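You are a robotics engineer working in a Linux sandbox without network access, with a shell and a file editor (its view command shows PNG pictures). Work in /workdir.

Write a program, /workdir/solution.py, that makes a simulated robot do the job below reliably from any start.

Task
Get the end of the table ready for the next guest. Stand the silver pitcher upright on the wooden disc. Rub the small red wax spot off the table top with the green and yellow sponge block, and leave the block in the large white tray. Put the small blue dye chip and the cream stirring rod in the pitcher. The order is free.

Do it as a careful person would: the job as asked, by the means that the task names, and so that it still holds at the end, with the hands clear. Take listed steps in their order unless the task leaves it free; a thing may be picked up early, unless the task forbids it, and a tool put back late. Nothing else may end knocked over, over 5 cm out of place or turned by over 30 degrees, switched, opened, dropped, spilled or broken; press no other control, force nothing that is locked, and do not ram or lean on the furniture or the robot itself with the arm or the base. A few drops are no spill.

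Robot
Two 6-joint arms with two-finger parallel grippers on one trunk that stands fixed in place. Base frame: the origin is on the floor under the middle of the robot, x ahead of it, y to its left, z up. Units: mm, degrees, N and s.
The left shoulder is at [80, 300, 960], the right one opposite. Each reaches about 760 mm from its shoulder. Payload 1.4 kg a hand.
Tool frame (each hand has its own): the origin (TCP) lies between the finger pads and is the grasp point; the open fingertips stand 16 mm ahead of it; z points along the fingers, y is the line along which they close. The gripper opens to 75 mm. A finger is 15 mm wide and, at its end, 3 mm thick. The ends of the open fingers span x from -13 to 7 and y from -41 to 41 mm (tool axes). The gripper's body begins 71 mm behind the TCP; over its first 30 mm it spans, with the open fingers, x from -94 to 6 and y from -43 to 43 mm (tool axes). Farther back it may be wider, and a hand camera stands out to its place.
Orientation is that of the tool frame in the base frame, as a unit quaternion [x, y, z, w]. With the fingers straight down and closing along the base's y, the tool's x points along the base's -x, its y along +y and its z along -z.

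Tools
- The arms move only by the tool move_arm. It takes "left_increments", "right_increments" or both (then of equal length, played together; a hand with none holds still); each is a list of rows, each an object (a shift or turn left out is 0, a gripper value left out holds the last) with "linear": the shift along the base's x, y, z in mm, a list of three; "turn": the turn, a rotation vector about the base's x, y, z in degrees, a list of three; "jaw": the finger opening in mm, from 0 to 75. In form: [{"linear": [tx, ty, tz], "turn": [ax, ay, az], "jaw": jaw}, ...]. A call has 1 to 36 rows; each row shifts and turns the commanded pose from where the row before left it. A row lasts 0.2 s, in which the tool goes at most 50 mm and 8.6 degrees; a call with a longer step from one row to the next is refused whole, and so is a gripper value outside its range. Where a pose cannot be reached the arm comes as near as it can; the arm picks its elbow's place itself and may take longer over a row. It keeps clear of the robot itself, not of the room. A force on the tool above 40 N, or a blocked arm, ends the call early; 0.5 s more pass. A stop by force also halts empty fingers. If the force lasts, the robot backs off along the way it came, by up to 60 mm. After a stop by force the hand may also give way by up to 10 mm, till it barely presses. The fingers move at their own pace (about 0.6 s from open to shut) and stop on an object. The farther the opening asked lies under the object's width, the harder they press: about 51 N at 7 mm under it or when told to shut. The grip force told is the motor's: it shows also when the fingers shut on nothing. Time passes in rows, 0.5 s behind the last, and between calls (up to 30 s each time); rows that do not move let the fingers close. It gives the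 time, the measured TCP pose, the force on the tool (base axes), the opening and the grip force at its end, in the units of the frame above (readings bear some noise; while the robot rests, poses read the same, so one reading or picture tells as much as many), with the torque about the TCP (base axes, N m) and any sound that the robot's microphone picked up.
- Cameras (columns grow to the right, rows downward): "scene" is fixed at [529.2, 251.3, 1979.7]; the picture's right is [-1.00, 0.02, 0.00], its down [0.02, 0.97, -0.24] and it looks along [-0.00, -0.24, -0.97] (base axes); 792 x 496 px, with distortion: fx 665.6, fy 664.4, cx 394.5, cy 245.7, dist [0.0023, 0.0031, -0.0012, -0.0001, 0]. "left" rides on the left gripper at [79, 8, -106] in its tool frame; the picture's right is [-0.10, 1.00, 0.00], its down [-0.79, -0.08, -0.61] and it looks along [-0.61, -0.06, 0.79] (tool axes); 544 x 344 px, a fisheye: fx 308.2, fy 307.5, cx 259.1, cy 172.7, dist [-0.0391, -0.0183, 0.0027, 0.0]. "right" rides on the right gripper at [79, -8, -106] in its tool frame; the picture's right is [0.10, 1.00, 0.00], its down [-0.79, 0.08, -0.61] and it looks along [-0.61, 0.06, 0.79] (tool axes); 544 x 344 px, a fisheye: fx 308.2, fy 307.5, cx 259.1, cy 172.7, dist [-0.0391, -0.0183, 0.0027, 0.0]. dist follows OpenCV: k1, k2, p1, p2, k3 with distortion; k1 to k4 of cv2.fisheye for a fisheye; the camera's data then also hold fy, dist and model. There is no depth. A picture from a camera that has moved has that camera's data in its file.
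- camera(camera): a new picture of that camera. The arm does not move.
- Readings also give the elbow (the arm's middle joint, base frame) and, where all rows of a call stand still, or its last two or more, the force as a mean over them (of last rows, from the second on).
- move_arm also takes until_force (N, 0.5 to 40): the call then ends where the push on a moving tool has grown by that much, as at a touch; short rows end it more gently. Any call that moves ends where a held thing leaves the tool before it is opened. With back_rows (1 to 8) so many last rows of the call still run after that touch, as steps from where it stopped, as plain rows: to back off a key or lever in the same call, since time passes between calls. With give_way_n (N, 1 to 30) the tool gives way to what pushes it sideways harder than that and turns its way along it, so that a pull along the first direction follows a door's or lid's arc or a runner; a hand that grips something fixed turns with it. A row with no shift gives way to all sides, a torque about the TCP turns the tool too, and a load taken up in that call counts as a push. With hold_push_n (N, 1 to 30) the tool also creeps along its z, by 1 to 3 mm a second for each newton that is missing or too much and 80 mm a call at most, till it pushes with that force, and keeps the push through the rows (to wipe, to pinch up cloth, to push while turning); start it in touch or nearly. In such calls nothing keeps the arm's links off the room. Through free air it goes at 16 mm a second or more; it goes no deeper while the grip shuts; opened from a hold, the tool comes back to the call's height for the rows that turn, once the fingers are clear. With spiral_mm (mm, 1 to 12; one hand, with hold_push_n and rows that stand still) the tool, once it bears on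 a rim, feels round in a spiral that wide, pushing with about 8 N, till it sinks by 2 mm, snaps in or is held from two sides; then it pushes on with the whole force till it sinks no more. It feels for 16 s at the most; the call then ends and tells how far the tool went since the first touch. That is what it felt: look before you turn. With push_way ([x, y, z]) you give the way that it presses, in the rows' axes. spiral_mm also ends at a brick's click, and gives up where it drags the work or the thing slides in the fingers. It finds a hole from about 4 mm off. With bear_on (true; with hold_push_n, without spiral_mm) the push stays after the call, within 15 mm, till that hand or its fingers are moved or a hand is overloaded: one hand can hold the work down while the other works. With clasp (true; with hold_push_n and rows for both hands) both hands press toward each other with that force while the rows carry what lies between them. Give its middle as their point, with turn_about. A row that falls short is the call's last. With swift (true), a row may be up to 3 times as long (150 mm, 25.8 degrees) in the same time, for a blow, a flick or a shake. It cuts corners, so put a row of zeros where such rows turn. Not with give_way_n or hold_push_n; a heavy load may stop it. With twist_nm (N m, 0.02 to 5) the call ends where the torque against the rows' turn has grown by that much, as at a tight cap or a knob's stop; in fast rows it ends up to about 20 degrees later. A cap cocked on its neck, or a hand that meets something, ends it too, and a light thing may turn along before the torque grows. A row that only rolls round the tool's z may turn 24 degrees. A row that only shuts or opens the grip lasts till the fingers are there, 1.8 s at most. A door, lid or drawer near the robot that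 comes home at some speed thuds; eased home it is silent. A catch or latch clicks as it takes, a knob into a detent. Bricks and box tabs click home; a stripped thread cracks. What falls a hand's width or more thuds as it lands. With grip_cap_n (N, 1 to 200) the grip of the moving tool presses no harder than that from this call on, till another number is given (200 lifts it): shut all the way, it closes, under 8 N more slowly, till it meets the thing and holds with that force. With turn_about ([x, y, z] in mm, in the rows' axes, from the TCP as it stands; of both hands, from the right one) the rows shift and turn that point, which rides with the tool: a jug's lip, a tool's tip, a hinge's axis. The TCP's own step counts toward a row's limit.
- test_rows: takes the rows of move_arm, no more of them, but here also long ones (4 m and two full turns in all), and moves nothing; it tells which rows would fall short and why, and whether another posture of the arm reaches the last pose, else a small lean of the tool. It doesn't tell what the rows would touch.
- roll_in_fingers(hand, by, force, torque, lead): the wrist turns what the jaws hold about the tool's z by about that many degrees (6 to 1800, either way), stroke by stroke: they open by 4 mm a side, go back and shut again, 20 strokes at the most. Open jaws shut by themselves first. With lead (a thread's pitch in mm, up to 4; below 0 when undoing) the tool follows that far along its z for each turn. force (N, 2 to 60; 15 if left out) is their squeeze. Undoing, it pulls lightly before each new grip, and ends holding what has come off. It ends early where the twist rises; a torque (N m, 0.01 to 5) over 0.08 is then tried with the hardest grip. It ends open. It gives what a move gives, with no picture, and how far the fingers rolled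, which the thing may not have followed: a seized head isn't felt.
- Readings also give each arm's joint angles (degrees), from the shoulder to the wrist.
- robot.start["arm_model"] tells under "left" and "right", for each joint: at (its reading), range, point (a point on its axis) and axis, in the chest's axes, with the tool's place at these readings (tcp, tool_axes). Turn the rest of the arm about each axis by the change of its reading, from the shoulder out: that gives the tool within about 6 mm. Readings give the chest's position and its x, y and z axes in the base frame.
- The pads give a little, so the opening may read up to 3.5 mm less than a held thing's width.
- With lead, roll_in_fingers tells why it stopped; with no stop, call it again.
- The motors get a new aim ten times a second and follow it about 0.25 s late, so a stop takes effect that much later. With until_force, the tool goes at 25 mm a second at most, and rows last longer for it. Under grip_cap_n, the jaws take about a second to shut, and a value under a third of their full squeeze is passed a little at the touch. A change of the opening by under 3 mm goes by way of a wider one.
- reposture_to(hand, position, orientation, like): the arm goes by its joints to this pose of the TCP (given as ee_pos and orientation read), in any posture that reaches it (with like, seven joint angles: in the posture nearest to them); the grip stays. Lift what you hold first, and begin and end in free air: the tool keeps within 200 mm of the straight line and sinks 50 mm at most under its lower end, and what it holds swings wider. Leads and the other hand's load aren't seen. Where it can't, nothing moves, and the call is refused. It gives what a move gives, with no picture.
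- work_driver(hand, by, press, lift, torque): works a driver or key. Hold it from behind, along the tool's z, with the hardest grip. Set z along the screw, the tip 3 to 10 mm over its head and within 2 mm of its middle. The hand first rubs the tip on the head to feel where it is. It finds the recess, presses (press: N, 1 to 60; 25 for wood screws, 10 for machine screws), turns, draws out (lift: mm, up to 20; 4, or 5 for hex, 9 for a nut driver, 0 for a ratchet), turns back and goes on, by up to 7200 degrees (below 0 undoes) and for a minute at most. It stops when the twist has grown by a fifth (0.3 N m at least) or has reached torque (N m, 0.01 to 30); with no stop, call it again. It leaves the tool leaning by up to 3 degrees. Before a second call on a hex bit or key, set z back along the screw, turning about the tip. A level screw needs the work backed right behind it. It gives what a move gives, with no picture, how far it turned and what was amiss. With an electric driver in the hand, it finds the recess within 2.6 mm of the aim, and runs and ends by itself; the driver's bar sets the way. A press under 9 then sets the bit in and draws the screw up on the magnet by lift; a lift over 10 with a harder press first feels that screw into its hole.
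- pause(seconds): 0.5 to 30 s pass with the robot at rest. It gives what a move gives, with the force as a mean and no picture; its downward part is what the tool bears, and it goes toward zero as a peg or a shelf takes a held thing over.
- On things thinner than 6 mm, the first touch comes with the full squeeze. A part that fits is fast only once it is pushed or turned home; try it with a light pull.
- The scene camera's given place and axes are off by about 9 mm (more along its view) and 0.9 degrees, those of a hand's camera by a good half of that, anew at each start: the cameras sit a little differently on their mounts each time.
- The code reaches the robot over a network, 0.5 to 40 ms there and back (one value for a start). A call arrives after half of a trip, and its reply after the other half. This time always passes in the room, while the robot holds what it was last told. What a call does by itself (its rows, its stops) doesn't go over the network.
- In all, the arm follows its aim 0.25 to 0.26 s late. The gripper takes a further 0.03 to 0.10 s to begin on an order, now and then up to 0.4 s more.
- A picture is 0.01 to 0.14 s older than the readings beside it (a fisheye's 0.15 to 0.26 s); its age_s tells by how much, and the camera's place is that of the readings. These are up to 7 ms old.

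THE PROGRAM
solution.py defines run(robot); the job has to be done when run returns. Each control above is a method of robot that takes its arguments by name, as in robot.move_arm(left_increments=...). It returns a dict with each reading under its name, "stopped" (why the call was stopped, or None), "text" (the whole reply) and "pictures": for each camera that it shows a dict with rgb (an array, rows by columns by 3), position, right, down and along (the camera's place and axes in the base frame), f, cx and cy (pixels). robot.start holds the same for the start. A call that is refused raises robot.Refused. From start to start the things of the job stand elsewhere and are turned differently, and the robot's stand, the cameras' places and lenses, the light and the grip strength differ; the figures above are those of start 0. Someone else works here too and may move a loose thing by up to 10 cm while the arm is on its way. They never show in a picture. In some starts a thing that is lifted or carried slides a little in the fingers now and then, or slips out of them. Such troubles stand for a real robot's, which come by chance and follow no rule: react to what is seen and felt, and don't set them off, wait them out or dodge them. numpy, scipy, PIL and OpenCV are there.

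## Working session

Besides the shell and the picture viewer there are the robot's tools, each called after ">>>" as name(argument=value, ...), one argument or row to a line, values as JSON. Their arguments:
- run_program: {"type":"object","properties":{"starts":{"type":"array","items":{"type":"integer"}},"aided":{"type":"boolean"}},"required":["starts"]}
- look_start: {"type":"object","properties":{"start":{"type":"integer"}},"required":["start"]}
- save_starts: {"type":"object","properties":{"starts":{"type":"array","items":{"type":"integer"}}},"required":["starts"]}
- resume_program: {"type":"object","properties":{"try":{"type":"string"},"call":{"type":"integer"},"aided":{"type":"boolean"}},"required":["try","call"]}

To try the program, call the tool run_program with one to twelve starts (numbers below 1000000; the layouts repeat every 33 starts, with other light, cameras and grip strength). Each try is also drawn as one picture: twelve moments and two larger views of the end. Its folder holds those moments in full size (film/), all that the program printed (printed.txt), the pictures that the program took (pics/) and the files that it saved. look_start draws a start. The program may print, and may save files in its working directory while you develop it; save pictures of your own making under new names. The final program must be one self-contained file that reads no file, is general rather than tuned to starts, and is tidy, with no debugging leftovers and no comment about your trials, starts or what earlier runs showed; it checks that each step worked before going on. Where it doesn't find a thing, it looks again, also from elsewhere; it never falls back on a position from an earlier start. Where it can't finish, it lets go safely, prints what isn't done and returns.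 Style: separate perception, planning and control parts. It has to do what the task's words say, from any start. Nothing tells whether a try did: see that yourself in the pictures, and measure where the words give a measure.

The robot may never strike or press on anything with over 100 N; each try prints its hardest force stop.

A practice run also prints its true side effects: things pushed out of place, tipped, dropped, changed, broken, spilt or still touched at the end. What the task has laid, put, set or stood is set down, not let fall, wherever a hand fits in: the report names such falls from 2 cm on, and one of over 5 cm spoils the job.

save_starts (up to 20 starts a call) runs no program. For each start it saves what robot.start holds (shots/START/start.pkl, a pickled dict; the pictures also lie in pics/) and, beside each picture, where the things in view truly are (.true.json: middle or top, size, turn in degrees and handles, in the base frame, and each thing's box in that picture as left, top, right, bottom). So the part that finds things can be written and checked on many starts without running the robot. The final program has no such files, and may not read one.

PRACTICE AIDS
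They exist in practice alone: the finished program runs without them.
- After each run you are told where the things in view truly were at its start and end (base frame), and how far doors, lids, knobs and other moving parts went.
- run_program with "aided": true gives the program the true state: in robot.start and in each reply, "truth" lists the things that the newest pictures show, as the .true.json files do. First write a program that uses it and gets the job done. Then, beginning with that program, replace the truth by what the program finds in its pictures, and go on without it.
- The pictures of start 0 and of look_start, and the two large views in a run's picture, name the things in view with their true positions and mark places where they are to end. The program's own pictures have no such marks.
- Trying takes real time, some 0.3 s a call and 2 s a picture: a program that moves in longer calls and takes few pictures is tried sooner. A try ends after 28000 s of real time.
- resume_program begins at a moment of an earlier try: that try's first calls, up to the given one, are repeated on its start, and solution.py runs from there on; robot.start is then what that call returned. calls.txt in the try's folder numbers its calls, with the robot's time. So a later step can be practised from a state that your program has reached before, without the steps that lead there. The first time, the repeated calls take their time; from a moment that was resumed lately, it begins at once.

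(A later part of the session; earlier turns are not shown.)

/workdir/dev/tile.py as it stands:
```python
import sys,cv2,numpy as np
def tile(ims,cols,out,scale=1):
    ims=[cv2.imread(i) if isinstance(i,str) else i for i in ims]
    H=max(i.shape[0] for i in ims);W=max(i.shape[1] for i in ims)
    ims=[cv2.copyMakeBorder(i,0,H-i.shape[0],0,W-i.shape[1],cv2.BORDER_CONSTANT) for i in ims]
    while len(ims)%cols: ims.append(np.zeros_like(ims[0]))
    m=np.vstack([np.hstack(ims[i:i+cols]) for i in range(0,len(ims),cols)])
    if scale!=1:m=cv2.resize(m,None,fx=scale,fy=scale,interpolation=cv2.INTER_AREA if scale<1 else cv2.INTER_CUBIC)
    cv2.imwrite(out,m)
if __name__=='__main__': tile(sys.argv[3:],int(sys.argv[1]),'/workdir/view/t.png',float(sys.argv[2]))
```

>>> run_program(
  starts=[3,9,2],
  aided=true,
)

```text
start 3: the program ran to its end; ended at 240 s after 114 calls; force stops 0; side effects: none; picture: runs/010_start3/film.png
truly, at the start (base frame, mm): pouring pitcher middle [607.0, -76.0, 960.0], turned 116.0 degrees; large wooden lid middle [639.0, 190.0, 907.0], turned 171.0 degrees; sponge middle [400.0, -166.0, 916.0]; work tray middle [728.0, -87.0, 920.0], turned 106.0 degrees; dye chip middle [379.0, 101.0, 906.0], turned 110.0 degrees; stirring rod middle [347.0, 257.0, 907.0], turned 180.0 degrees
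truly, at the end (base frame, mm): pouring pitcher middle [628.0, 183.0, 970.0], turned -167.0 degrees; large wooden lid middle [639.0, 190.0, 907.0], turned 171.0 degrees; sponge middle [400.0, -166.0, 916.0]; work tray middle [728.0, -89.0, 920.0], turned 106.0 degrees; dye chip middle [682.0, 166.0, 924.0], turned -7.0 degrees; stirring rod middle [657.0, 181.0, 984.0], turned -87.0 degrees
ray 10/10 disc 15/15 chip 38/38 pitc 14/29
  13 #51 t122 left tabl 13/14 tray 29/41 disc 7/7 pitc 50/70 chip 14/14
     held chip 17.1 31.4 [0. 0. 0. 0. 0. 0.] [ 393.5  -38.3 1033.2] tilt 50.6
     truth ye chip [392.0, -36.0, 1038.0] tilt 51 yaw -2.0 [1019.0, 1057.0]
  14 #61 t136 left tabl 15/15 tray 31/45 disc 8/8 pitc 52/71
     truth ye chip [404.0, -47.0, 910.0] tilt 0 yaw -10.0 [904.0, 917.0]
  15 #63 t142 scene tabl 102/103 tray 56/64 disc 16/37 spon 36/36 rod 34/50 pitc 54/60
     truth ye chip [404.0, -47.0, 910.0] tilt 0 yaw -10.0 [904.0, 917.0]
 rod 0.4 l/12
  16 #66 t149 left tabl 44/45 rod 17/33
  17 #68 t151 left tabl 42/47 rod 25/38
  18 #73 t159 left tabl 40/45 rod 22/36
     held rod 14.6 34.8 [ 0.3  1.9 -0.1 -0.3 -0.6 -0.8] [342.5 257.1 919.8] tilt 0.8
     truth ing rod [346.0, 257.0, 928.0] tilt 88 yaw 180.0 [916.0, 940.0]
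  19 #76 t171 left rod 15/37
     held rod 14.6 34.3 [ 0.4  1.9 -0.3 -0.3 -0.6 -0.8] [ 376.  -105.3 1094.6] tilt 59.3
     truth ing rod [371.0, -106.0, 1100.0] tilt 39 yaw -39.0 [1023.0, 1177.0]
  20 #85 t188 left tabl 10/10 pitc 54/71 rod 9/19
     truth ing rod [381.0, -30.0, 970.0] tilt 44 yaw -68.0 [899.0, 1042.0]
  21 #87 t193 scene tabl 103/105 tray 54/64 disc 16/37 spon 31/31 pitc 51/58 rod 2/20
     truth ing rod [381.0, -30.0, 970.0] tilt 44 yaw -68.0 [899.0, 1042.0]
 pitcher 0.0 l/48
  22 #90 t201 left tabl 29/36 tray 19/29 disc 22/27 spon 32/32 pitc 31/46 rod 0/20
  23 #92 t203 left tabl 33/33 tray 1/6 disc 22/26 spon 4/4 pitc 28/61 rod 3/19
  24 #98 t212 left tabl 31/32 disc 21/26 spon 7/7 rod 1/12 pitc 35/76
     held pitcher 4.3 50.7 [ 1.6 -0.3  4.2  0.6 -5.3  0.8] [377.8 -18.2 929.7] tilt 4.8
     truth pitcher [354.0, -23.0, 982.0] tilt 1 yaw -171.0 [923.0, 1041.0]
  25 #100 t217 scene tabl 95/98 tray 56/63 disc 6/27 spon 38/38 rod 4/19 pitc 12/17
     held pitcher 4.3 51.0 [ 2.9 -1.6  4.5 -0.5 -4.9  0.3] [530.  110.1 959.7] tilt 0.3
     truth pitcher [510.0, 100.0, 1012.0] tilt 6 yaw -171.0 [947.0, 1078.0]
  26 #102 t221 left tabl 11/11 rod 0/11 pitc 33/72
     held pitcher 4.3 50.8 [ 3.4 -3.2  4.1 -1.6 -5.2  0.8] [635.6 192.4 940.5] tilt 1.0
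     truth pitcher [616.0, 181.0, 993.0] tilt 8 yaw -171.0 [925.0, 1061.0]
  27 #112 t236 left tabl 13/13 rod 3/20 pitc 43/64
     truth pitcher [628.0, 183.0, 970.0] tilt 0 yaw -167.0 [914.0, 1026.0]
  28 #114 t240 scene tabl 104/107 tray 56/64 disc 8/16 spon 37/37 rod 0/20 pitc 47/57
     truth pitcher [628.0, 183.0, 970.0] tilt 0 yaw -167.0 [914.0, 1026.0]

start 9: the program ran to its end; ended at 222 s after 104 calls; force stops 0; side effects: none; picture: runs/010_start9/film.png
truly, at the start (base frame, mm): pouring pitcher middle [663.0, -217.0, 960.0], turned 98.0 degrees; large wooden lid middle [598.0, 99.0, 907.0], turned 19.0 degrees; sponge middle [387.0, -307.0, 916.0]; work tray middle [775.0, -264.0, 920.0], turned 88.0 degrees; dye chip middle [404.0, 133.0, 906.0], turned 83.0 degrees; stirring rod middle [347.0, 157.0, 907.0], turned 180.0 degrees
truly, at the end (base frame, mm): pouring pitcher middle [577.0, 86.0, 970.0], turned -167.0 degrees; large wooden lid middle [598.0, 99.0, 907.0], turned 19.0 degrees; sponge middle [387.0, -307.0, 916.0]; work tray middle [775.0, -264.0, 920.0], turned 88.0 degrees; dye chip middle [618.0, 72.0, 924.0], turned -33.0 degrees; stirring rod middle [608.0, 100.0, 984.0], turned 45.0 degrees
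36.6 1028.3] tilt 20.2
     truth ye chip [387.0, -36.0, 1036.0] tilt 22 yaw -34.0 [1023.0, 1049.0]
  14 #54 t123 left tabl 11/13 tray 35/51 disc 7/7 spon 18/18 pitc 52/74
     truth ye chip [384.0, -43.0, 910.0] tilt 0 yaw -57.0 [904.0, 917.0]
  15 #56 t128 scene tabl 102/102 tray 80/84 disc 37/37 spon 34/34 rod 31/48 pitc 44/58
     truth ye chip [384.0, -43.0, 910.0] tilt 0 yaw -57.0 [904.0, 917.0]
 rod 0.4 l/24
  16 #59 t137 left tabl 32/48 tray 12/18 disc 29/29 rod 40/48 pitc 12/14
  17 #61 t139 left tabl 39/47 tray 5/17 disc 28/28 rod 38/47 pitc 8/11
  18 #66 t148 left tabl 52/56 tray 15/23 disc 28/28 rod 16/18
     held rod 15.3 33.7 [-1.1 -0.2  0.9  0.1 -0.9  0.4] [348.9 157.  922.9] tilt 1.6
     truth ing rod [348.0, 157.0, 928.0] tilt 88 yaw -179.0 [917.0, 940.0]
  19 #68 t156 left tabl 53/53 tray 32/55 disc 23/28 spon 11/11 pitc 8/11 rod 15/20
     held rod 15.3 34.6 [-1.6 -0.1  1.   0.5 -0.7  0.5] [ 403.   17. 1097.] tilt 59.4
     truth ing rod [396.0, 15.0, 1100.0] tilt 41 yaw 26.0 [1025.0, 1175.0]
  20 #76 t170 left tabl 50/50 tray 24/49 disc 10/10 spon 16/16 pitc 18/32 rod 7/20
     truth ing rod [383.0, -13.0, 970.0] tilt 45 yaw 21.0 [898.0, 1042.0]
  21 #78 t177 scene tabl 103/103 tray 64/84 disc 37/37 spon 34/34 pitc 37/56 rod 9/19
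     truth ing rod [383.0, -13.0, 970.0] tilt 45 yaw 21.0 [898.0, 1042.0]
 pitcher 0.0 l/48
  22 #81 t184 left tabl 12/12 tray 7/25 disc 13/13 spon 28/28 pitc 29/47 rod 0/22
  23 #83 t186 left tabl 5/5 tray 5/6 disc 11/11 spon 27/27 pitc 49/75 rod 2/22
  24 #90 t197 left rod 1/23 pitc 53/94
     held pitcher 4.8 58.1 [-2.6  2.1 -2.6 -1.5 -1.6 -4.1] [380.8 -20.1 916.9] tilt 2.1
     truth pitcher [354.0, -19.0, 976.0] tilt 2 yaw 163.0 [917.0, 1034.0]
  25 #92 t201 scene tabl 96/96 tray 70/84 disc 30/30 spon 34/34 rod 10/19 pitc 11/22
     held pitcher 4.8 57.9 [-2.   1.9 -3.1 -1.6 -2.  -4.3] [496.7  19.1 950.2] tilt 0.9
     truth pitcher [472.0, 16.0, 1010.0] tilt 4 yaw 177.0 [948.0, 1072.0]
  26 #94 t204 left tabl 14/14 tray 8/18 rod 0/21 pitc 59/93
     held pitcher 4.8 57.8 [-2.2  2.7 -3.1 -1.6 -2.  -4.7] [599.2  98.4 942.1] tilt 1.1
     truth pitcher [574.0, 90.0, 1000.0] tilt 5 yaw -170.0 [935.0, 1065.0]
  27 #102 t217 left tabl 18/18 tray 15/34 spon 3/3 rod 2/22 pitc 53/72
     truth pitcher [577.0, 86.0, 970.0] tilt 0 yaw -167.0 [914.0, 1026.0]
  28 #104 t222 scene tabl 106/106 tray 79/84 disc 2/3 spon 34/34 rod 0/19 pitc 48/57
     truth pitcher [577.0, 86.0, 970.0] tilt 0 yaw -167.0 [914.0, 1026.0]

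start 2: the program ran to its end; ended at 171 s after 72 calls; force stops 0; side effects: none; picture: runs/010_start2/film.png
truly, at the start (base frame, mm): pouring pitcher middle [808.0, -212.0, 960.0], turned -83.0 degrees; large wooden lid middle [623.0, 102.0, 907.0], turned -34.0 degrees; sponge middle [392.0, -196.0, 916.0]; work tray middle [697.0, -162.0, 920.0], turned -93.0 degrees; dye chip middle [426.0, 253.0, 906.0], turned 127.0 degrees; stirring rod middle [347.0, 257.0, 907.0], turned 180.0 degrees; votive jar middle [580.0, -105.0, 929.0], turned -93.0 degrees; extra long wick middle [580.0, -105.0, 968.0], turned -93.0 degrees
truly, at the end (base frame, mm): pouring pitcher middle [801.0, -205.0, 960.0], turned -82.0 degrees; large wooden lid middle [623.0, 102.0, 907.0], turned -34.0 degrees; sponge middle [600.0, -196.0, 920.0]; work tray middle [688.0, -159.0, 920.0], turned -92.0 degrees; dye chip middle [426.0, 253.0, 906.0], turned 127.0 degrees; stirring rod middle [347.0, 257.0, 907.0], turned 180.0 degrees
  1 #5 t13 left tabl 47/48 tray 20/34 disc 28/33 pitc 18/30 spon 16/17
  2 #7 t16 left tabl 31/31 tray 41/50 disc 15/15 pitc 39/59 spon 33/33 chip 35/35 rod 6/6
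  3 #10 t25 right tabl 39/44 tray 33/33 disc 15/16 pitc 10/13 chip 25/25 rod 25/31
  4 #12 t28 right tabl 31/39 tray 19/27 disc 26/26 pitc 29/48 spon 12/12 chip 29/30 rod 35/49
sponge 3.6 r/45
  5 #16 t40 right tabl 41/65 tray 56/56 disc 15/15 pitc 29/41 spon 34/37 rod 8/41
  6 #18 t43 right tabl 39/56 tray 22/46 disc 5/6 pitc 16/25 spon 41/42 rod 4/38
  7 #24 t55 right tabl 27/27 tray 4/37 disc 8/8 pitc 34/40 chip 15/15 spon 1/38
     held sponge 41.0 5.7 [0. 0. 0. 0. 0. 0.] [417.4 -24.7 931.9] tilt 0.8
     truth sponge [400.0, -26.0, 945.0] tilt None yaw None None
  8 #31 t78 right tabl 14/23 tray 25/50 disc 0/11 pitc 57/66 chip 0/17 spon 1/37
     held sponge 40.8 5.4 [0. 0. 0. 0. 0. 0.] [ 623.  -190.3  951.5] tilt 1.1
     truth sponge [602.0, -196.0, 965.0] tilt None yaw None None
  9 #41 t97 scene tabl 99/100 tray 75/81 disc 37/37 pitc 39/52 chip 23/23 rod 39/56 spon 35/35
wax 0
     truth sponge [609.0, -196.0, 920.0] tilt None yaw None None
tray 2.5 r/23 [ 541.1 -193.5  900. ]
     truth rk tray [697.0, -162.0, 920.0] tilt 0 yaw -93.0 [900.0, 940.0]
  10 #44 t106 right tabl 33/34 tray 47/47 disc 8/8 pitc 10/12 spon 8/8
  11 #46 t109 right tabl 23/24 tray 49/49 disc 6/6 pitc 7/10 spon 7/7
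  12 #56 t134 scene tabl 91/92 disc 37/37 chip 23/23 rod 38/53 tray 47/77 pitc 36/45 spon 35/35
     truth rk tray [519.0, -192.0, 920.0] tilt 0 yaw -91.0 [900.0, 940.0]
     truth ive jar [401.0, -138.0, 929.0] tilt 0 yaw -91.0 [904.0, 954.0]
[ 541.6 -185.8  900. ]
tray 0.1 r/23
  13 #59 t141 right tabl 44/46 disc 32/32 tray 49/49 pitc 10/14 spon 3/4
  14 #61 t144 right tabl 38/39 disc 32/32 tray 50/50 pitc 7/11 spon 8/8
  15 #72 t171 scene tabl 98/98 disc 37/37 chip 23/23 rod 38/53 tray 74/81 pitc 41/51 spon 35/35
     truth rk tray [688.0, -159.0, 920.0] tilt 0 yaw -92.0 [900.0, 940.0]
```

View /workdir/runs/010_start3/film.png

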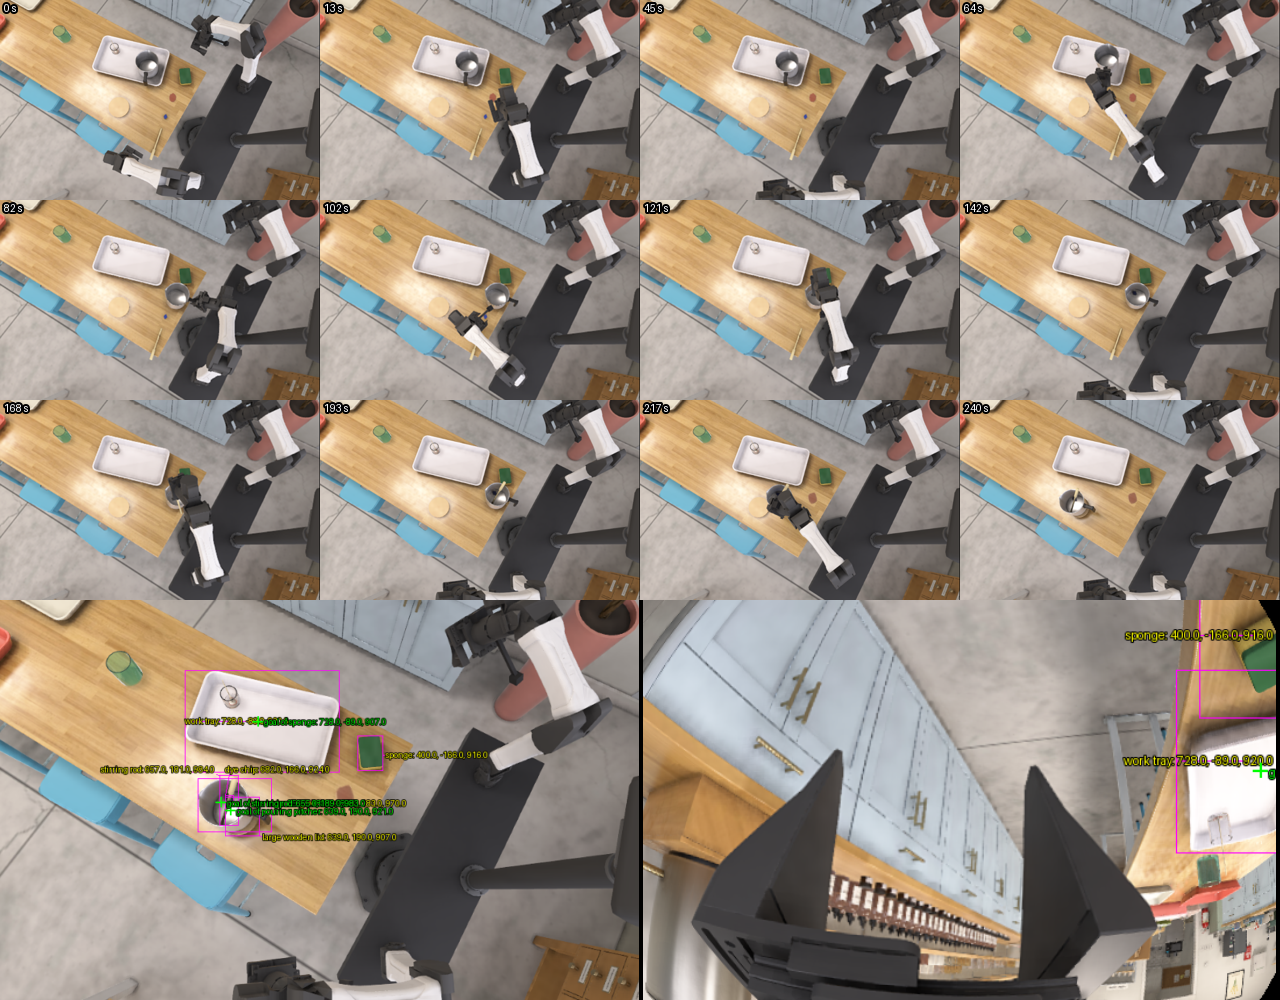

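```bash
cd /workdir; head -32 runs/010_start3/printed.txt; echo; head -30 runs/010_start9/printed.txt; python3 dev/tile.py 3 0.75 runs/010_start3/o0[5-9]*.jpg runs/010_start3/o13*.jpg runs/010_start3/o14*.jpg runs/010_start3/o19*.jpg runs/010_start3/o20*.jpg runs/010_start3/o23*.jpg runs/010_start3/o24*.jpg runs/010_start3/o26*.jpg
```

```text
  1 #5 t13 left tabl 60/61 tray 25/32 disc 25/35 pitc 10/21 spon 20/20 chip 33/33
  2 #7 t16 left tabl 41/46 tray 31/34 disc 20/20 pitc 45/59 spon 35/35 chip 33/33 rod 13/15
  3 #10 t25 right tabl 33/45 tray 33/34 disc 11/12 pitc 49/54 spon 7/8 chip 31/32 rod 17/20
  4 #12 t28 right tabl 40/48 tray 21/25 disc 21/28 pitc 13/17 spon 20/21 chip 31/31 rod 32/49
stage pitcher 0.7 l/62H
  5 #16 t49 left tabl 6/7 tray 25/44 pitc 44/57 spon 26/27
  6 #18 t52 left tabl 4/4 tray 29/80 pitc 48/63 spon 21/22
  7 #25 t64 left tabl 7/7 tray 16/32 spon 15/15 pitc 59/87
     held pitcher 20.0 51.2 [ 1.3  0.6 -2.4  0.3  0.   0.2] [616.6 -98.6 966.6] tilt 0.9
     truth pitcher [605.0, -80.0, 1023.0] tilt 1 yaw 115.0 [966.0, 1080.0]
  8 #27 t71 left tabl 17/20 tray 7/19 disc 13/14 spon 27/27 chip 31/31 rod 23/35 pitc 56/85
     held pitcher 20.0 50.9 [ 1.2  0.7 -2.1  0.2  0.   0. ] [377.3  -6.2 926.2] tilt 3.8
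     truth pitcher [351.0, -14.0, 981.0] tilt 4 yaw -170.0 [918.0, 1044.0]
  9 #37 t86 left tabl 24/46 tray 5/16 disc 18/19 spon 27/27 chip 31/32 rod 34/51 pitc 55/82
     truth pitcher [352.0, -26.0, 956.0] tilt 0 yaw -170.0 [900.0, 1012.0]
  10 #39 t96 scene tabl 101/104 tray 46/64 disc 16/37 spon 35/35 chip 16/16 rod 34/50 pitc 50/60
     truth pitcher [352.0, -26.0, 956.0] tilt 0 yaw -170.0 [900.0, 1012.0]
 chip 0.2 l/20
  11 #42 t102 left tabl 28/28 tray 12/12 disc 21/21 chip 38/38 rod 1/3 pitc 10/19
  12 #44 t104 left tabl 27/29 tray 10/10 disc 15/15 chip 38/38 pitc 14/29
  13 #51 t122 left tabl 13/14 tray 29/41 disc 7/7 pitc 50/70 chip 14/14
     held chip 17.1 31.4 [0. 0. 0. 0. 0. 0.] [ 393.5  -38.3 1033.2] tilt 50.6
     truth ye chip [392.0, -36.0, 1038.0] tilt 51 yaw -2.0 [1019.0, 1057.0]
  14 #61 t136 left tabl 15/15 tray 31/45 disc 8/8 pitc 52/71
     truth ye chip [404.0, -47.0, 910.0] tilt 0 yaw -10.0 [904.0, 917.0]
  15 #63 t142 scene tabl 102/103 tray 56/64 disc 16/37 spon 36/36 rod 34/50 pitc 54/60
     truth ye chip [404.0, -47.0, 910.0] tilt 0 yaw -10.0 [904.0, 917.0]
 rod 0.4 l/12
  16 #66 t149 left tabl 44/45 rod 17/33
  17 #68 t151 left tabl 42/47 rod 25/38
  18 #73 t159 left tabl 40/45 rod 22/36
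     held rod 14.6 34.8 [ 0.3  1.9 -0.1 -0.3 -0.6 -0.8] [342.5 257.1 919.8] tilt 0.8

  1 #5 t12 left tabl 56/60 tray 10/16 disc 27/34 pitc 5/7 spon 18/18 chip 34/34 rod 7/14
  2 #7 t16 left tabl 64/65 tray 18/18 disc 20/20 pitc 31/37 spon 32/32 chip 33/33 rod 29/29
  3 #10 t24 right tabl 40/57 tray 27/32 disc 29/29 pitc 52/60 spon 7/7 chip 26/26 rod 53/55
  4 #12 t27 right tabl 14/29 tray 19/31 disc 28/28 pitc 14/15 spon 3/3 chip 33/33 rod 37/41
stage pitcher 1.3 r/48+10
  5 #16 t48 right tabl 3/3 tray 5/23 pitc 58/71
  6 #18 t50 right tray 8/30 pitc 68/89
  7 #23 t60 right tray 0/14 pitc 73/88
     held pitcher 5.1 57.6 [-2.3 -1.2 -1.   1.8  0.8 -1.7] [ 675.8 -243.3  971.1] tilt 8.7
     truth pitcher [664.0, -222.0, 1031.0] tilt 11 yaw 95.0 [961.0, 1100.0]
  8 #25 t66 right tabl 19/20 tray 15/17 disc 23/24 pitc 79/87
     held pitcher 5.1 58.4 [-2.6 -1.4 -1.   1.7  0.9 -1.6] [378.5 -19.1 922.2] tilt 0.7
     truth pitcher [349.0, -15.0, 978.0] tilt 2 yaw 171.0 [919.0, 1037.0]
  9 #32 t76 right tabl 21/28 tray 22/23 disc 20/21 pitc 82/96
     truth pitcher [353.0, -15.0, 956.0] tilt 0 yaw 169.0 [900.0, 1012.0]
  10 #34 t82 scene tabl 102/102 tray 58/84 disc 37/37 spon 34/34 chip 19/19 rod 31/48 pitc 39/56
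     truth pitcher [353.0, -15.0, 956.0] tilt 0 yaw 169.0 [900.0, 1012.0]
 chip 0.1 l/10
  11 #37 t88 left tabl 38/38 tray 20/20 disc 20/27 chip 40/40 rod 36/53 pitc 20/29
  12 #39 t91 left tabl 39/42 disc 12/16 chip 40/40 rod 64/81 pitc 15/33
  13 #45 t107 left tabl 8/8 tray 33/54 disc 7/7 spon 12/12 pitc 49/74 chip 13/17
     held chip 17.5 27.8 [0. 0. 0. 0. 0. 0.] [ 388.6  -36.6 1028.3] tilt 20.2
     truth ye chip [387.0, -36.0, 1036.0] tilt 22 yaw -34.0 [1023.0, 1049.0]
  14 #54 t123 left tabl 11/13 tray 35/51 disc 7/7 spon 18/18 pitc 52/74
     truth ye chip [384.0, -43.0, 910.0] tilt 0 yaw -57.0 [904.0, 917.0]
  15 #56 t128 scene tabl 102/102 tray 80/84 disc 37/37 spon 34/34 rod 31/48 pitc 44/58
     truth ye chip [384.0, -43.0, 910.0] tilt 0 yaw -57.0 [904.0, 917.0]
 rod 0.4 l/24
  16 #59 t137 left tabl 32/48 tray 12/18 disc 29/29 rod 40/48 pitc 12/14
  17 #61 t139 left tabl 39/47 tray 5/17 disc 28/28 rod 38/47 pitc 8/11
```

View /workdir/view/t.png

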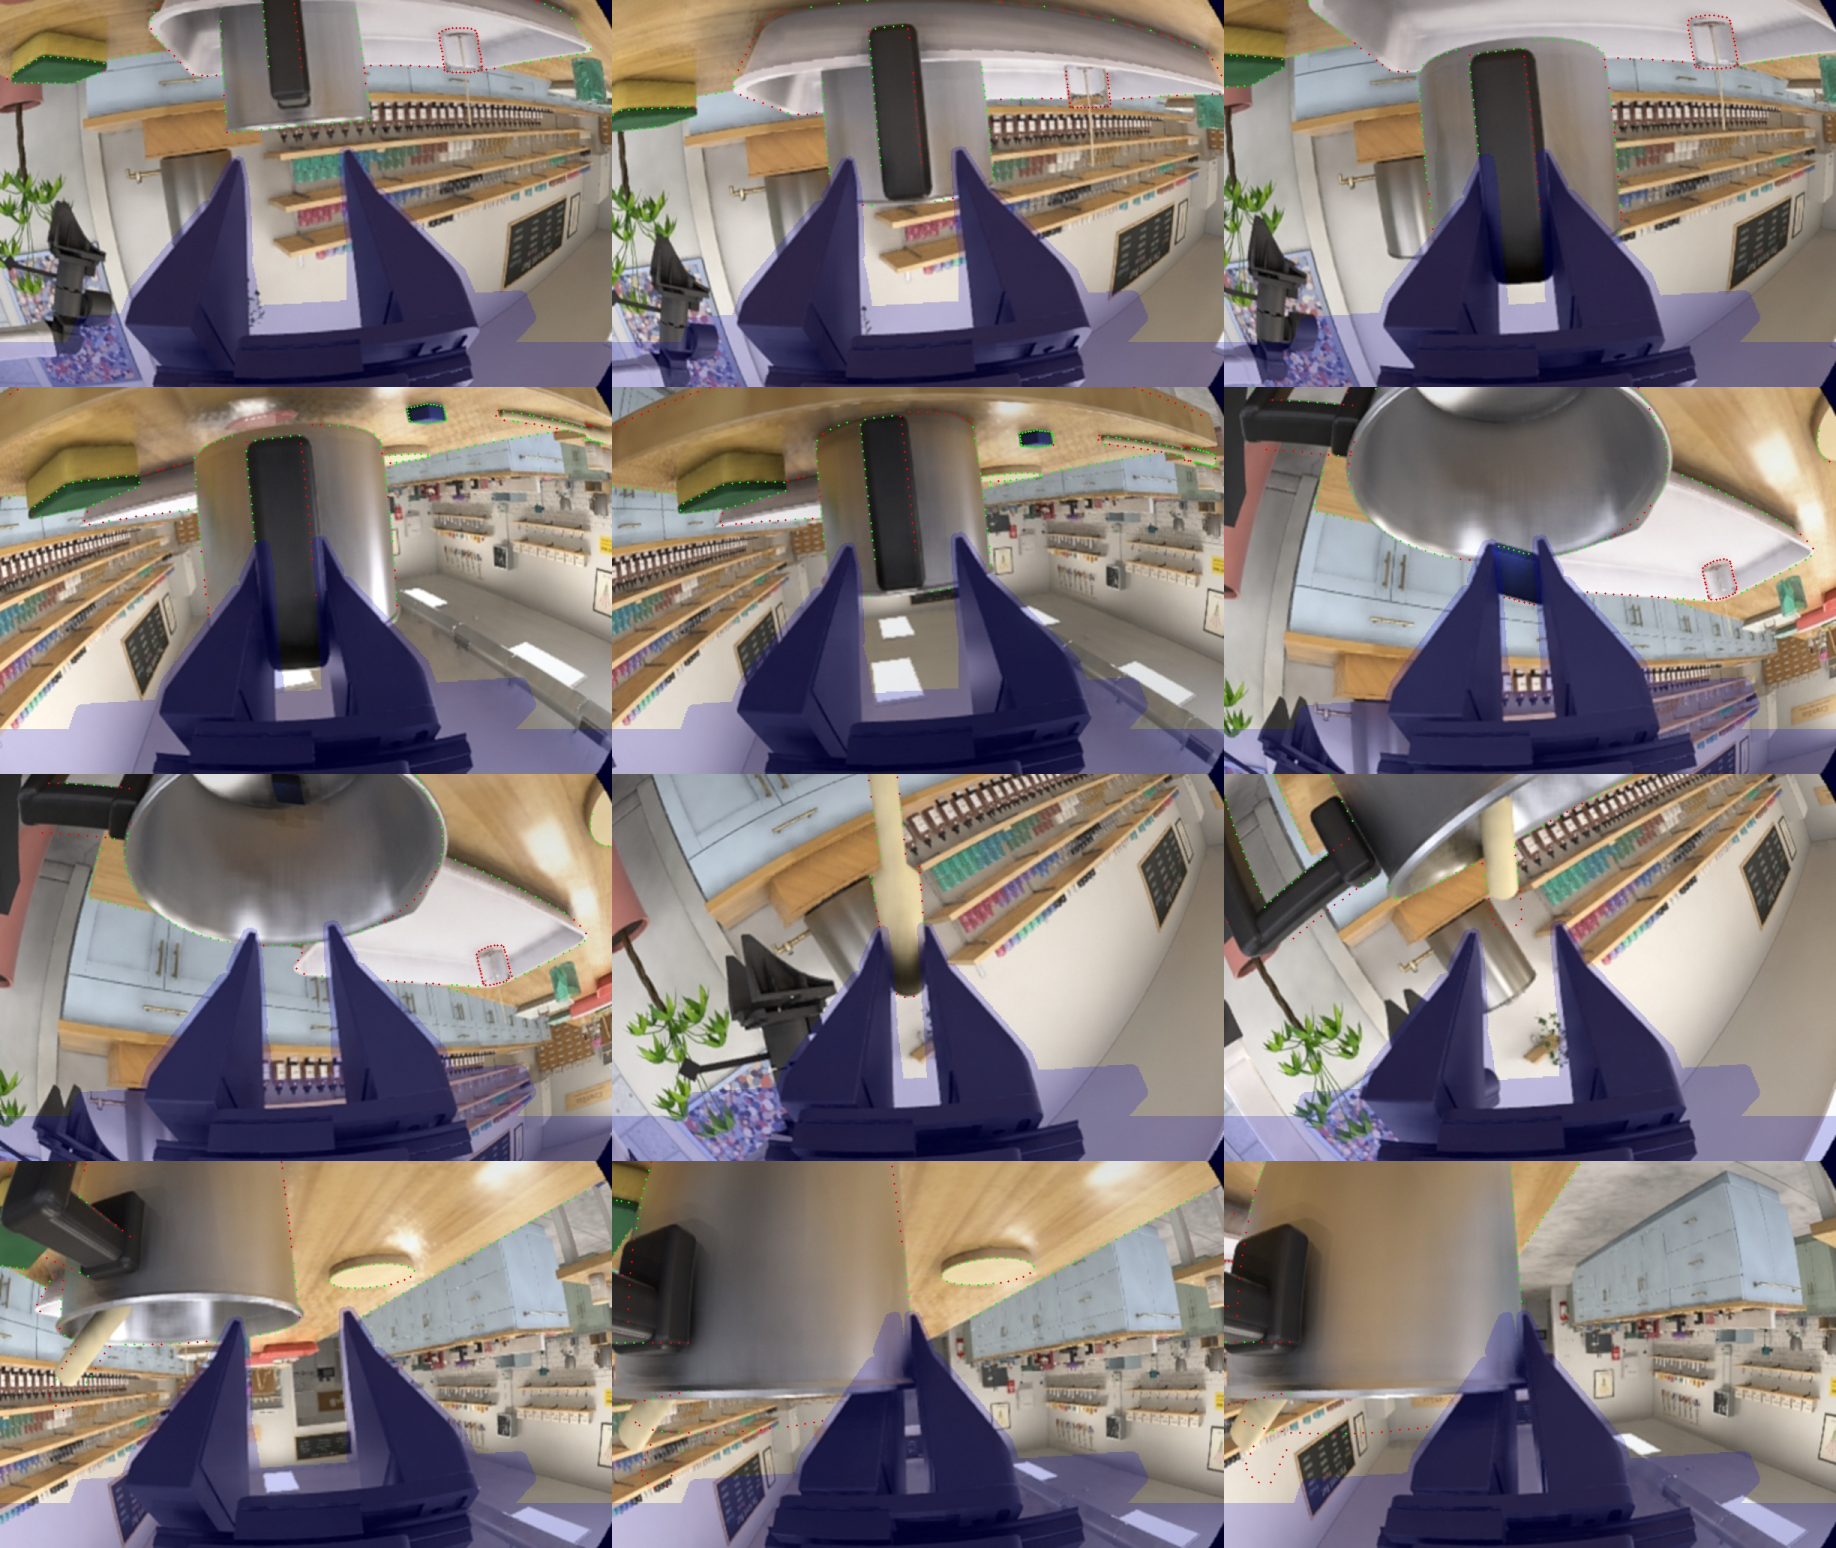

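```bash
cd /workdir; ls; wc -l parts/*.py dev/*.py; cat parts/p0_base.py
```

```text
dev
parts
pics
runs
shots
solution.py
start0
view
   256 parts/p0_base.py
   305 parts/p1_see.py
   244 parts/p2_fit.py
   299 parts/p3_world.py
   187 parts/p4_space.py
   362 parts/p5_plan.py
   126 parts/p6_arms.py
   137 parts/p7_job.py
    55 dev/ana.py
    37 dev/ana2.py
     4 dev/build.py
     7 dev/d.py
    13 dev/d2.py
    20 dev/dbg.py
    41 dev/drv.py
    49 dev/errm.py
    28 dev/fake.py
    15 dev/fing.py
    14 dev/fing2.py
    12 dev/fs.py
    25 dev/geo0.py
    41 dev/kin.py
    23 dev/kin0.py
    14 dev/mont.py
    11 dev/off.py
    29 dev/ortho.py
    20 dev/prof.py
    24 dev/rec.py
    13 dev/rodv.py
    39 dev/shape.py
  1916 dev/sol.py
    20 dev/t_plan.py
    26 dev/t_tab.py
    22 dev/t_track.py
    34 dev/tdet.py
    10 dev/tile.py
    16 dev/top.py
    48 dev/x1.py
    17 dev/x2.py
    71 dev/xp.py
  4630 total
"""Gets the end of the table ready for the next guest.

The wax spot is rubbed off with the sponge, the sponge is left in the tray, the dye chip and the
stirring rod go into the pitcher, and the pitcher is stood on the wooden disc.

Parts: geometry, perception, planning, control, and the job itself.  Units are mm, degrees and N.
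"""
import itertools
from collections import namedtuple

import cv2
import numpy as np
from scipy.spatial import ConvexHull
from scipy.spatial.transform import Rotation

# ======================================================================================
# Geometry: frames, the arms and the shapes of the things
# ======================================================================================

UP = np.array([0.0, 0.0, 1.0])
SIDE = {"left": 1, "right": -1}


def turn(axis, degrees):
    """Rotation matrices about the x, y or z axis (0, 1, 2); degrees may be an array."""
    angle = np.radians(np.asarray(degrees, float))
    i, j = (axis + 1) % 3, (axis + 2) % 3
    matrix = np.zeros(angle.shape + (3, 3))
    matrix[..., axis, axis] = 1
    matrix[..., i, i] = matrix[..., j, j] = np.cos(angle)
    matrix[..., j, i] = np.sin(angle)
    matrix[..., i, j] = -np.sin(angle)
    return matrix


def frame(position=(0, 0, 0), axes=None):
    """Homogeneous frames from positions and rotation matrices."""
    position = np.asarray(position, float)
    axes = np.eye(3) if axes is None else np.asarray(axes, float)
    result = np.zeros(np.broadcast_shapes(position.shape[:-1], axes.shape[:-2]) + (4, 4))
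    result[..., :3, :3], result[..., :3, 3], result[..., 3, 3] = axes, position, 1
    return result


def inverse(pose):
    axes = np.swapaxes(pose[..., :3, :3], -1, -2)
    return frame(-(axes @ pose[..., :3, 3:])[..., 0], axes)


def place(pose, points):
    """Points given in a frame, expressed in its parent."""
    return points @ np.swapaxes(pose[..., :3, :3], -1, -2) + pose[..., None, :3, 3]


def shifted(pose, shift):
    result = np.array(pose, float)
    result[..., :3, 3] += shift
    return result


def standing(x, y, z, yaw=0.0):
    """The frame of an upright thing."""
    return frame(np.stack(np.broadcast_arrays(x, y, z), -1), turn(2, yaw))


def heading(vector):
    return np.degrees(np.arctan2(vector[..., 1], vector[..., 0]))


def yaw_of(pose):
    return heading(pose[..., :3, 0])


def wrap(degrees):
    return (degrees + 180) % 360 - 180


def unit(vector):
    return vector / (np.linalg.norm(vector, axis=-1, keepdims=True) + 1e-12)


def from_rotvec(degrees):
    return Rotation.from_rotvec(degrees, degrees=True).as_matrix()


def to_rotvec(axes):
    return Rotation.from_matrix(axes).as_rotvec(degrees=True)


def gap_between(a, b):
    """How far apart two frames are: (mm, degrees)."""
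    trace = np.einsum("...ij,...ij", a[..., :3, :3], b[..., :3, :3])
    return (np.linalg.norm(a[..., :3, 3] - b[..., :3, 3], axis=-1),
            np.degrees(np.arccos(np.clip((trace - 1) / 2, -1, 1))))


def between(a, b, shares):
    """Frames on the straight way from one frame to another."""
    shares = np.asarray(shares, float)[:, None]
    return frame(a[:3, 3] + shares * (b - a)[:3, 3],
                 from_rotvec(shares * to_rotvec(b[:3, :3] @ a[:3, :3].T)) @ a[:3, :3])


def tilt_of(pose):
    return np.degrees(np.arccos(np.clip(pose[..., 2, 2], -1, 1)))


def flat_distance(a, b):
    return np.linalg.norm(a[..., :2, 3] - b[..., :2, 3], axis=-1)


UPPER_ARM = np.array([0.0, 0.0, 264.0])
FOREARM = np.array([245.0, 0.0, 60.0])
WRIST_DROP = 74.0
WRIST_TO_TCP = np.array([44.0, 0.0, 166.3])
FINGERS_DOWN = np.diag([-1.0, 1.0, -1.0])
JOINT_LOW = np.array([-148.0, -88.0, 2.0, -88.0, 2.0, -118.0])
JOINT_HIGH = np.array([173.0, 118.0, 175.0, 88.0, 178.0, 118.0])
STRAIGHT_ELBOW = np.degrees(np.arctan2(FOREARM[2], FOREARM[0]))
FULL_OPENING = 75.0
FINGERTIP = 16.0


def arm_base(hand):
    return np.array([60.0, 300.0 * SIDE[hand], 960.0])


def arm_chain(hand, joints):
    """The tool's frame, and a point on each joint's axis with the axis itself."""
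    q, s = np.asarray(joints, float), SIDE[hand]
    axes = turn(2, -s * q[..., 0])
    pitch_axis = axes[..., 1]
    shoulder = arm_base(hand) + 20.0 * axes[..., 0]
    axes = axes @ turn(1, q[..., 1])
    elbow = shoulder + axes @ UPPER_ARM
    axes = axes @ turn(1, q[..., 2] - 90)
    knuckle = elbow + axes @ FOREARM
    axes = axes @ turn(1, q[..., 3] - 90)
    wrist = knuckle - WRIST_DROP * axes[..., 2]
    swing_axis = s * axes[..., 0]
    axes = axes @ turn(0, s * (q[..., 4] - 90)) @ turn(2, s * q[..., 5]) @ FINGERS_DOWN
    points = np.stack([arm_base(hand) + 0 * wrist, shoulder, elbow, knuckle, wrist, wrist], -2)
    spin = np.stack([-s * UP + 0 * wrist, pitch_axis, pitch_axis, pitch_axis, swing_axis, -s * axes[..., 2]], -2)
    return frame(wrist + axes @ WRIST_TO_TCP, axes), points, spin


def tool_pose(hand, joints):
    return arm_chain(hand, joints)[0]


def joints_for(hand, pose):
    """The elbow-up joint angles that put the tool at a pose; NaN where it is too far away."""
    s, axes = SIDE[hand], pose[..., :3, :3]
    wrist = pose[..., :3, 3] - axes @ WRIST_TO_TCP - arm_base(hand)
    yaw = heading(wrist)
    m = turn(2, -yaw) @ axes @ FINGERS_DOWN
    pitch = np.arctan2(m[..., 0, 2], m[..., 2, 2])
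    swing = np.degrees(np.arcsin(np.clip(-m[..., 1, 2], -1, 1)))
    roll = np.degrees(np.arctan2(m[..., 1, 0], m[..., 1, 1]))
    out = np.hypot(wrist[..., 0], wrist[..., 1]) - 20.0 + WRIST_DROP * np.sin(pitch)
    up = wrist[..., 2] + WRIST_DROP * np.cos(pitch)
    a, b = np.linalg.norm(UPPER_ARM), np.linalg.norm(FOREARM)
    cosine = (out ** 2 + up ** 2 - a * a - b * b) / (2 * a * b)
    bend = np.arccos(np.where(np.abs(cosine) <= 1, cosine, np.nan))
    shoulder = np.degrees(np.arctan2(out, up) - np.arctan2(b * np.sin(bend), a + b * np.cos(bend)))
    elbow = np.degrees(bend) + STRAIGHT_ELBOW
    return np.stack([-s * yaw, shoulder, elbow, np.degrees(pitch) - shoulder - elbow + 180,
                     90 + s * swing, s * roll], -1)


def aimed_tool(hand, position, pitch, roll=0.0, swing=0.0):
    """A tool pose whose fingers lean outward, away from the arm's base, by pitch."""
    position = np.asarray(position, float)
    axes = turn(2, heading(position - arm_base(hand))) @ turn(1, -np.asarray(pitch)) @ turn(0, swing)
    return frame(position, axes @ turn(2, roll) @ FINGERS_DOWN)


def ring(length, width, corner, z, count=4):
    """The outline of a rounded rectangle at a height, anticlockwise."""
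    points = []
    for quarter, (sx, sy) in enumerate([(1, 1), (-1, 1), (-1, -1), (1, -1)]):
        for angle in (quarter + np.linspace(0, 1, count)) * np.pi / 2:
            points.append([sx * (length / 2 - corner) + corner * np.cos(angle),
                           sy * (width / 2 - corner) + corner * np.sin(angle), z])
    return np.array(points)


def circle(radius, z, count=48):
    angle = np.arange(count) * 2 * np.pi / count
    return np.stack([radius * np.cos(angle), radius * np.sin(angle), np.full(count, float(z))], 1)


def box(xs, ys, zs):
    return np.array(list(itertools.product(xs, ys, zs)), float)


def rod_piece(radius, start, end):
    return np.vstack([circle(radius, x, 12)[:, [2, 0, 1]] + [0, 0, ROD_AXIS_Z + ROD_SLOPE * x] for x in (start, end)])


# Each thing's frame lies under its middle, on what it stands on.  The table's is the middle of its near
# edge with x along its length; x points to the pitcher's handle and to the rod's thick end.
TABLE_Z, TABLE_WIDTH, TABLE_LENGTH, TABLE_THICKNESS = 900.0, 576.0, 1600.0, 30.0
TRAY_LENGTH, TRAY_WIDTH, TRAY_HEIGHT, TRAY_FLOOR, TRAY_SLOPE = 422.0, 236.0, 40.0, 4.0, 17.0
PITCHER_RADIUS, PITCHER_LIP, PITCHER_HEIGHT = 59.5, 62.0, 112.0
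HANDLE_X, HANDLE_Z, HANDLE_HALF_WIDTH = (106.5, 117.5), (23.0, 100.5), 8.5
DISC_RADIUS, DISC_HEIGHT = 60.0, 14.0
SPONGE_LENGTH, SPONGE_WIDTH, SPONGE_HEIGHT = 90.0, 60.0, 32.0
CHIP_LENGTH, CHIP_WIDTH, CHIP_HEIGHT = 30.0, 20.5, 11.5
ROD_HALF, ROD_NECK, ROD_THIN, ROD_THICK, ROD_AXIS_Z, ROD_SLOPE = 90.0, 33.0, 4.0, 8.0, 7.0, 0.033
JAR_RADIUS, JAR_HEIGHT, WICK_RADIUS, WICK_HEIGHT = 26.0, 50.0, 20.0, 122.0

CHIP_FACE = np.array([[1, 0, 0], [0, 1, 0], [-1, 0, 0], [0, -1, 0]]) * [CHIP_LENGTH / 2, CHIP_WIDTH / 2, 0]

# The convex pieces of each thing, as their corner points.
PIECES = {
    "table": {"table": box((0, TABLE_LENGTH), (-TABLE_WIDTH / 2, TABLE_WIDTH / 2), (0,))},
    "tray": {"tray": np.vstack([ring(TRAY_LENGTH, TRAY_WIDTH, 30, TRAY_HEIGHT),
                                ring(TRAY_LENGTH, TRAY_WIDTH, 30, TRAY_HEIGHT - 4),
                                ring(TRAY_LENGTH - 2 * TRAY_SLOPE, TRAY_WIDTH - 2 * TRAY_SLOPE, 15, 1)])},
    "pitcher": {"body": np.vstack([circle(PITCHER_RADIUS, 3), circle(PITCHER_LIP, PITCHER_HEIGHT)]),
                "grip": box(HANDLE_X, (-HANDLE_HALF_WIDTH, HANDLE_HALF_WIDTH), HANDLE_Z),
                "bar": box((PITCHER_RADIUS, HANDLE_X[1]), (-HANDLE_HALF_WIDTH, HANDLE_HALF_WIDTH),
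                           (HANDLE_Z[1] - 12, HANDLE_Z[1]))},
    "disc": {"disc": np.vstack([circle(DISC_RADIUS, 3), circle(DISC_RADIUS, DISC_HEIGHT)])},
    "sponge": {"scourer": np.vstack([ring(SPONGE_LENGTH + 1, SPONGE_WIDTH + 1, 7, z) for z in (25, SPONGE_HEIGHT)]),
               "foam": np.vstack([ring(SPONGE_LENGTH, SPONGE_WIDTH, 8, z) for z in (0, 25)])},
    "chip": {"chip": np.vstack([CHIP_FACE, CHIP_FACE + [0, 0, CHIP_HEIGHT]])},
    "rod": {"shaft": rod_piece(ROD_THIN, -ROD_HALF, ROD_NECK), "knob": rod_piece(ROD_THICK, ROD_NECK, ROD_HALF)},
    "jar": {"jar": np.vstack([circle(JAR_RADIUS, 0, 16), circle(JAR_RADIUS, JAR_HEIGHT, 16)])},
}

# A finger's sections along the tool's z: how far it reaches toward -x, and how thick it is.
FINGER_Z = np.array([16.0, 8.0, 0.0, -10.0, -20.0, -30.0, -40.0, -50.0, -65.0])
FINGER_BACK = np.array([-9.0, -15.0, -22.0, -31.0, -40.0, -51.0, -67.0, -96.0, -97.0])
FINGER_THICKNESS = np.array([3.0, 4.5, 6.0, 8.0, 12.0, 16.0, 20.0, 25.0, 26.0])
FINGER_FRONT = 6.0


def finger_points(opening, side):
    """Points on one finger's surface, in the tool's frame."""
    return (FINGER + [0, opening / 2, 0]) * [1, side, 1]


def finger_section(z):
    back, thickness = (np.interp(-z, -FINGER_Z, values) for values in (FINGER_BACK, FINGER_THICKNESS))
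    return box(np.linspace(back, FINGER_FRONT, int((FINGER_FRONT - back) / (6 if z > -25 else 11)) + 2),
               (0, thickness), (z,))


FINGER = np.vstack([finger_section(z) for z in (16, 11, 6, 0, -6, -12, -19, -26, -34, -42, -50, -60)])
PALM = np.vstack([box(np.linspace(-94, 6, 9), np.linspace(-43, 43, 8), (-71,)),
                  box(np.linspace(-94, 6, 7), (-43, 43), (-86, -100)), box((-94, 6), (-22, 0, 22), (-86, -100))])
MOTORS = np.vstack([circle(radius, z, 10) + [-44, 0, 0] for radius, z in ((30, -115), (34, -140), (38, -180))])
CAMERA_ARM = np.vstack([box((10, 25, 40, 55), (-8, 8), (-106,)), box((70, 102), (-20, 0, 20), (-114,)),
                        box((86,), (-20, 0, 20), (-98, -130))])
```

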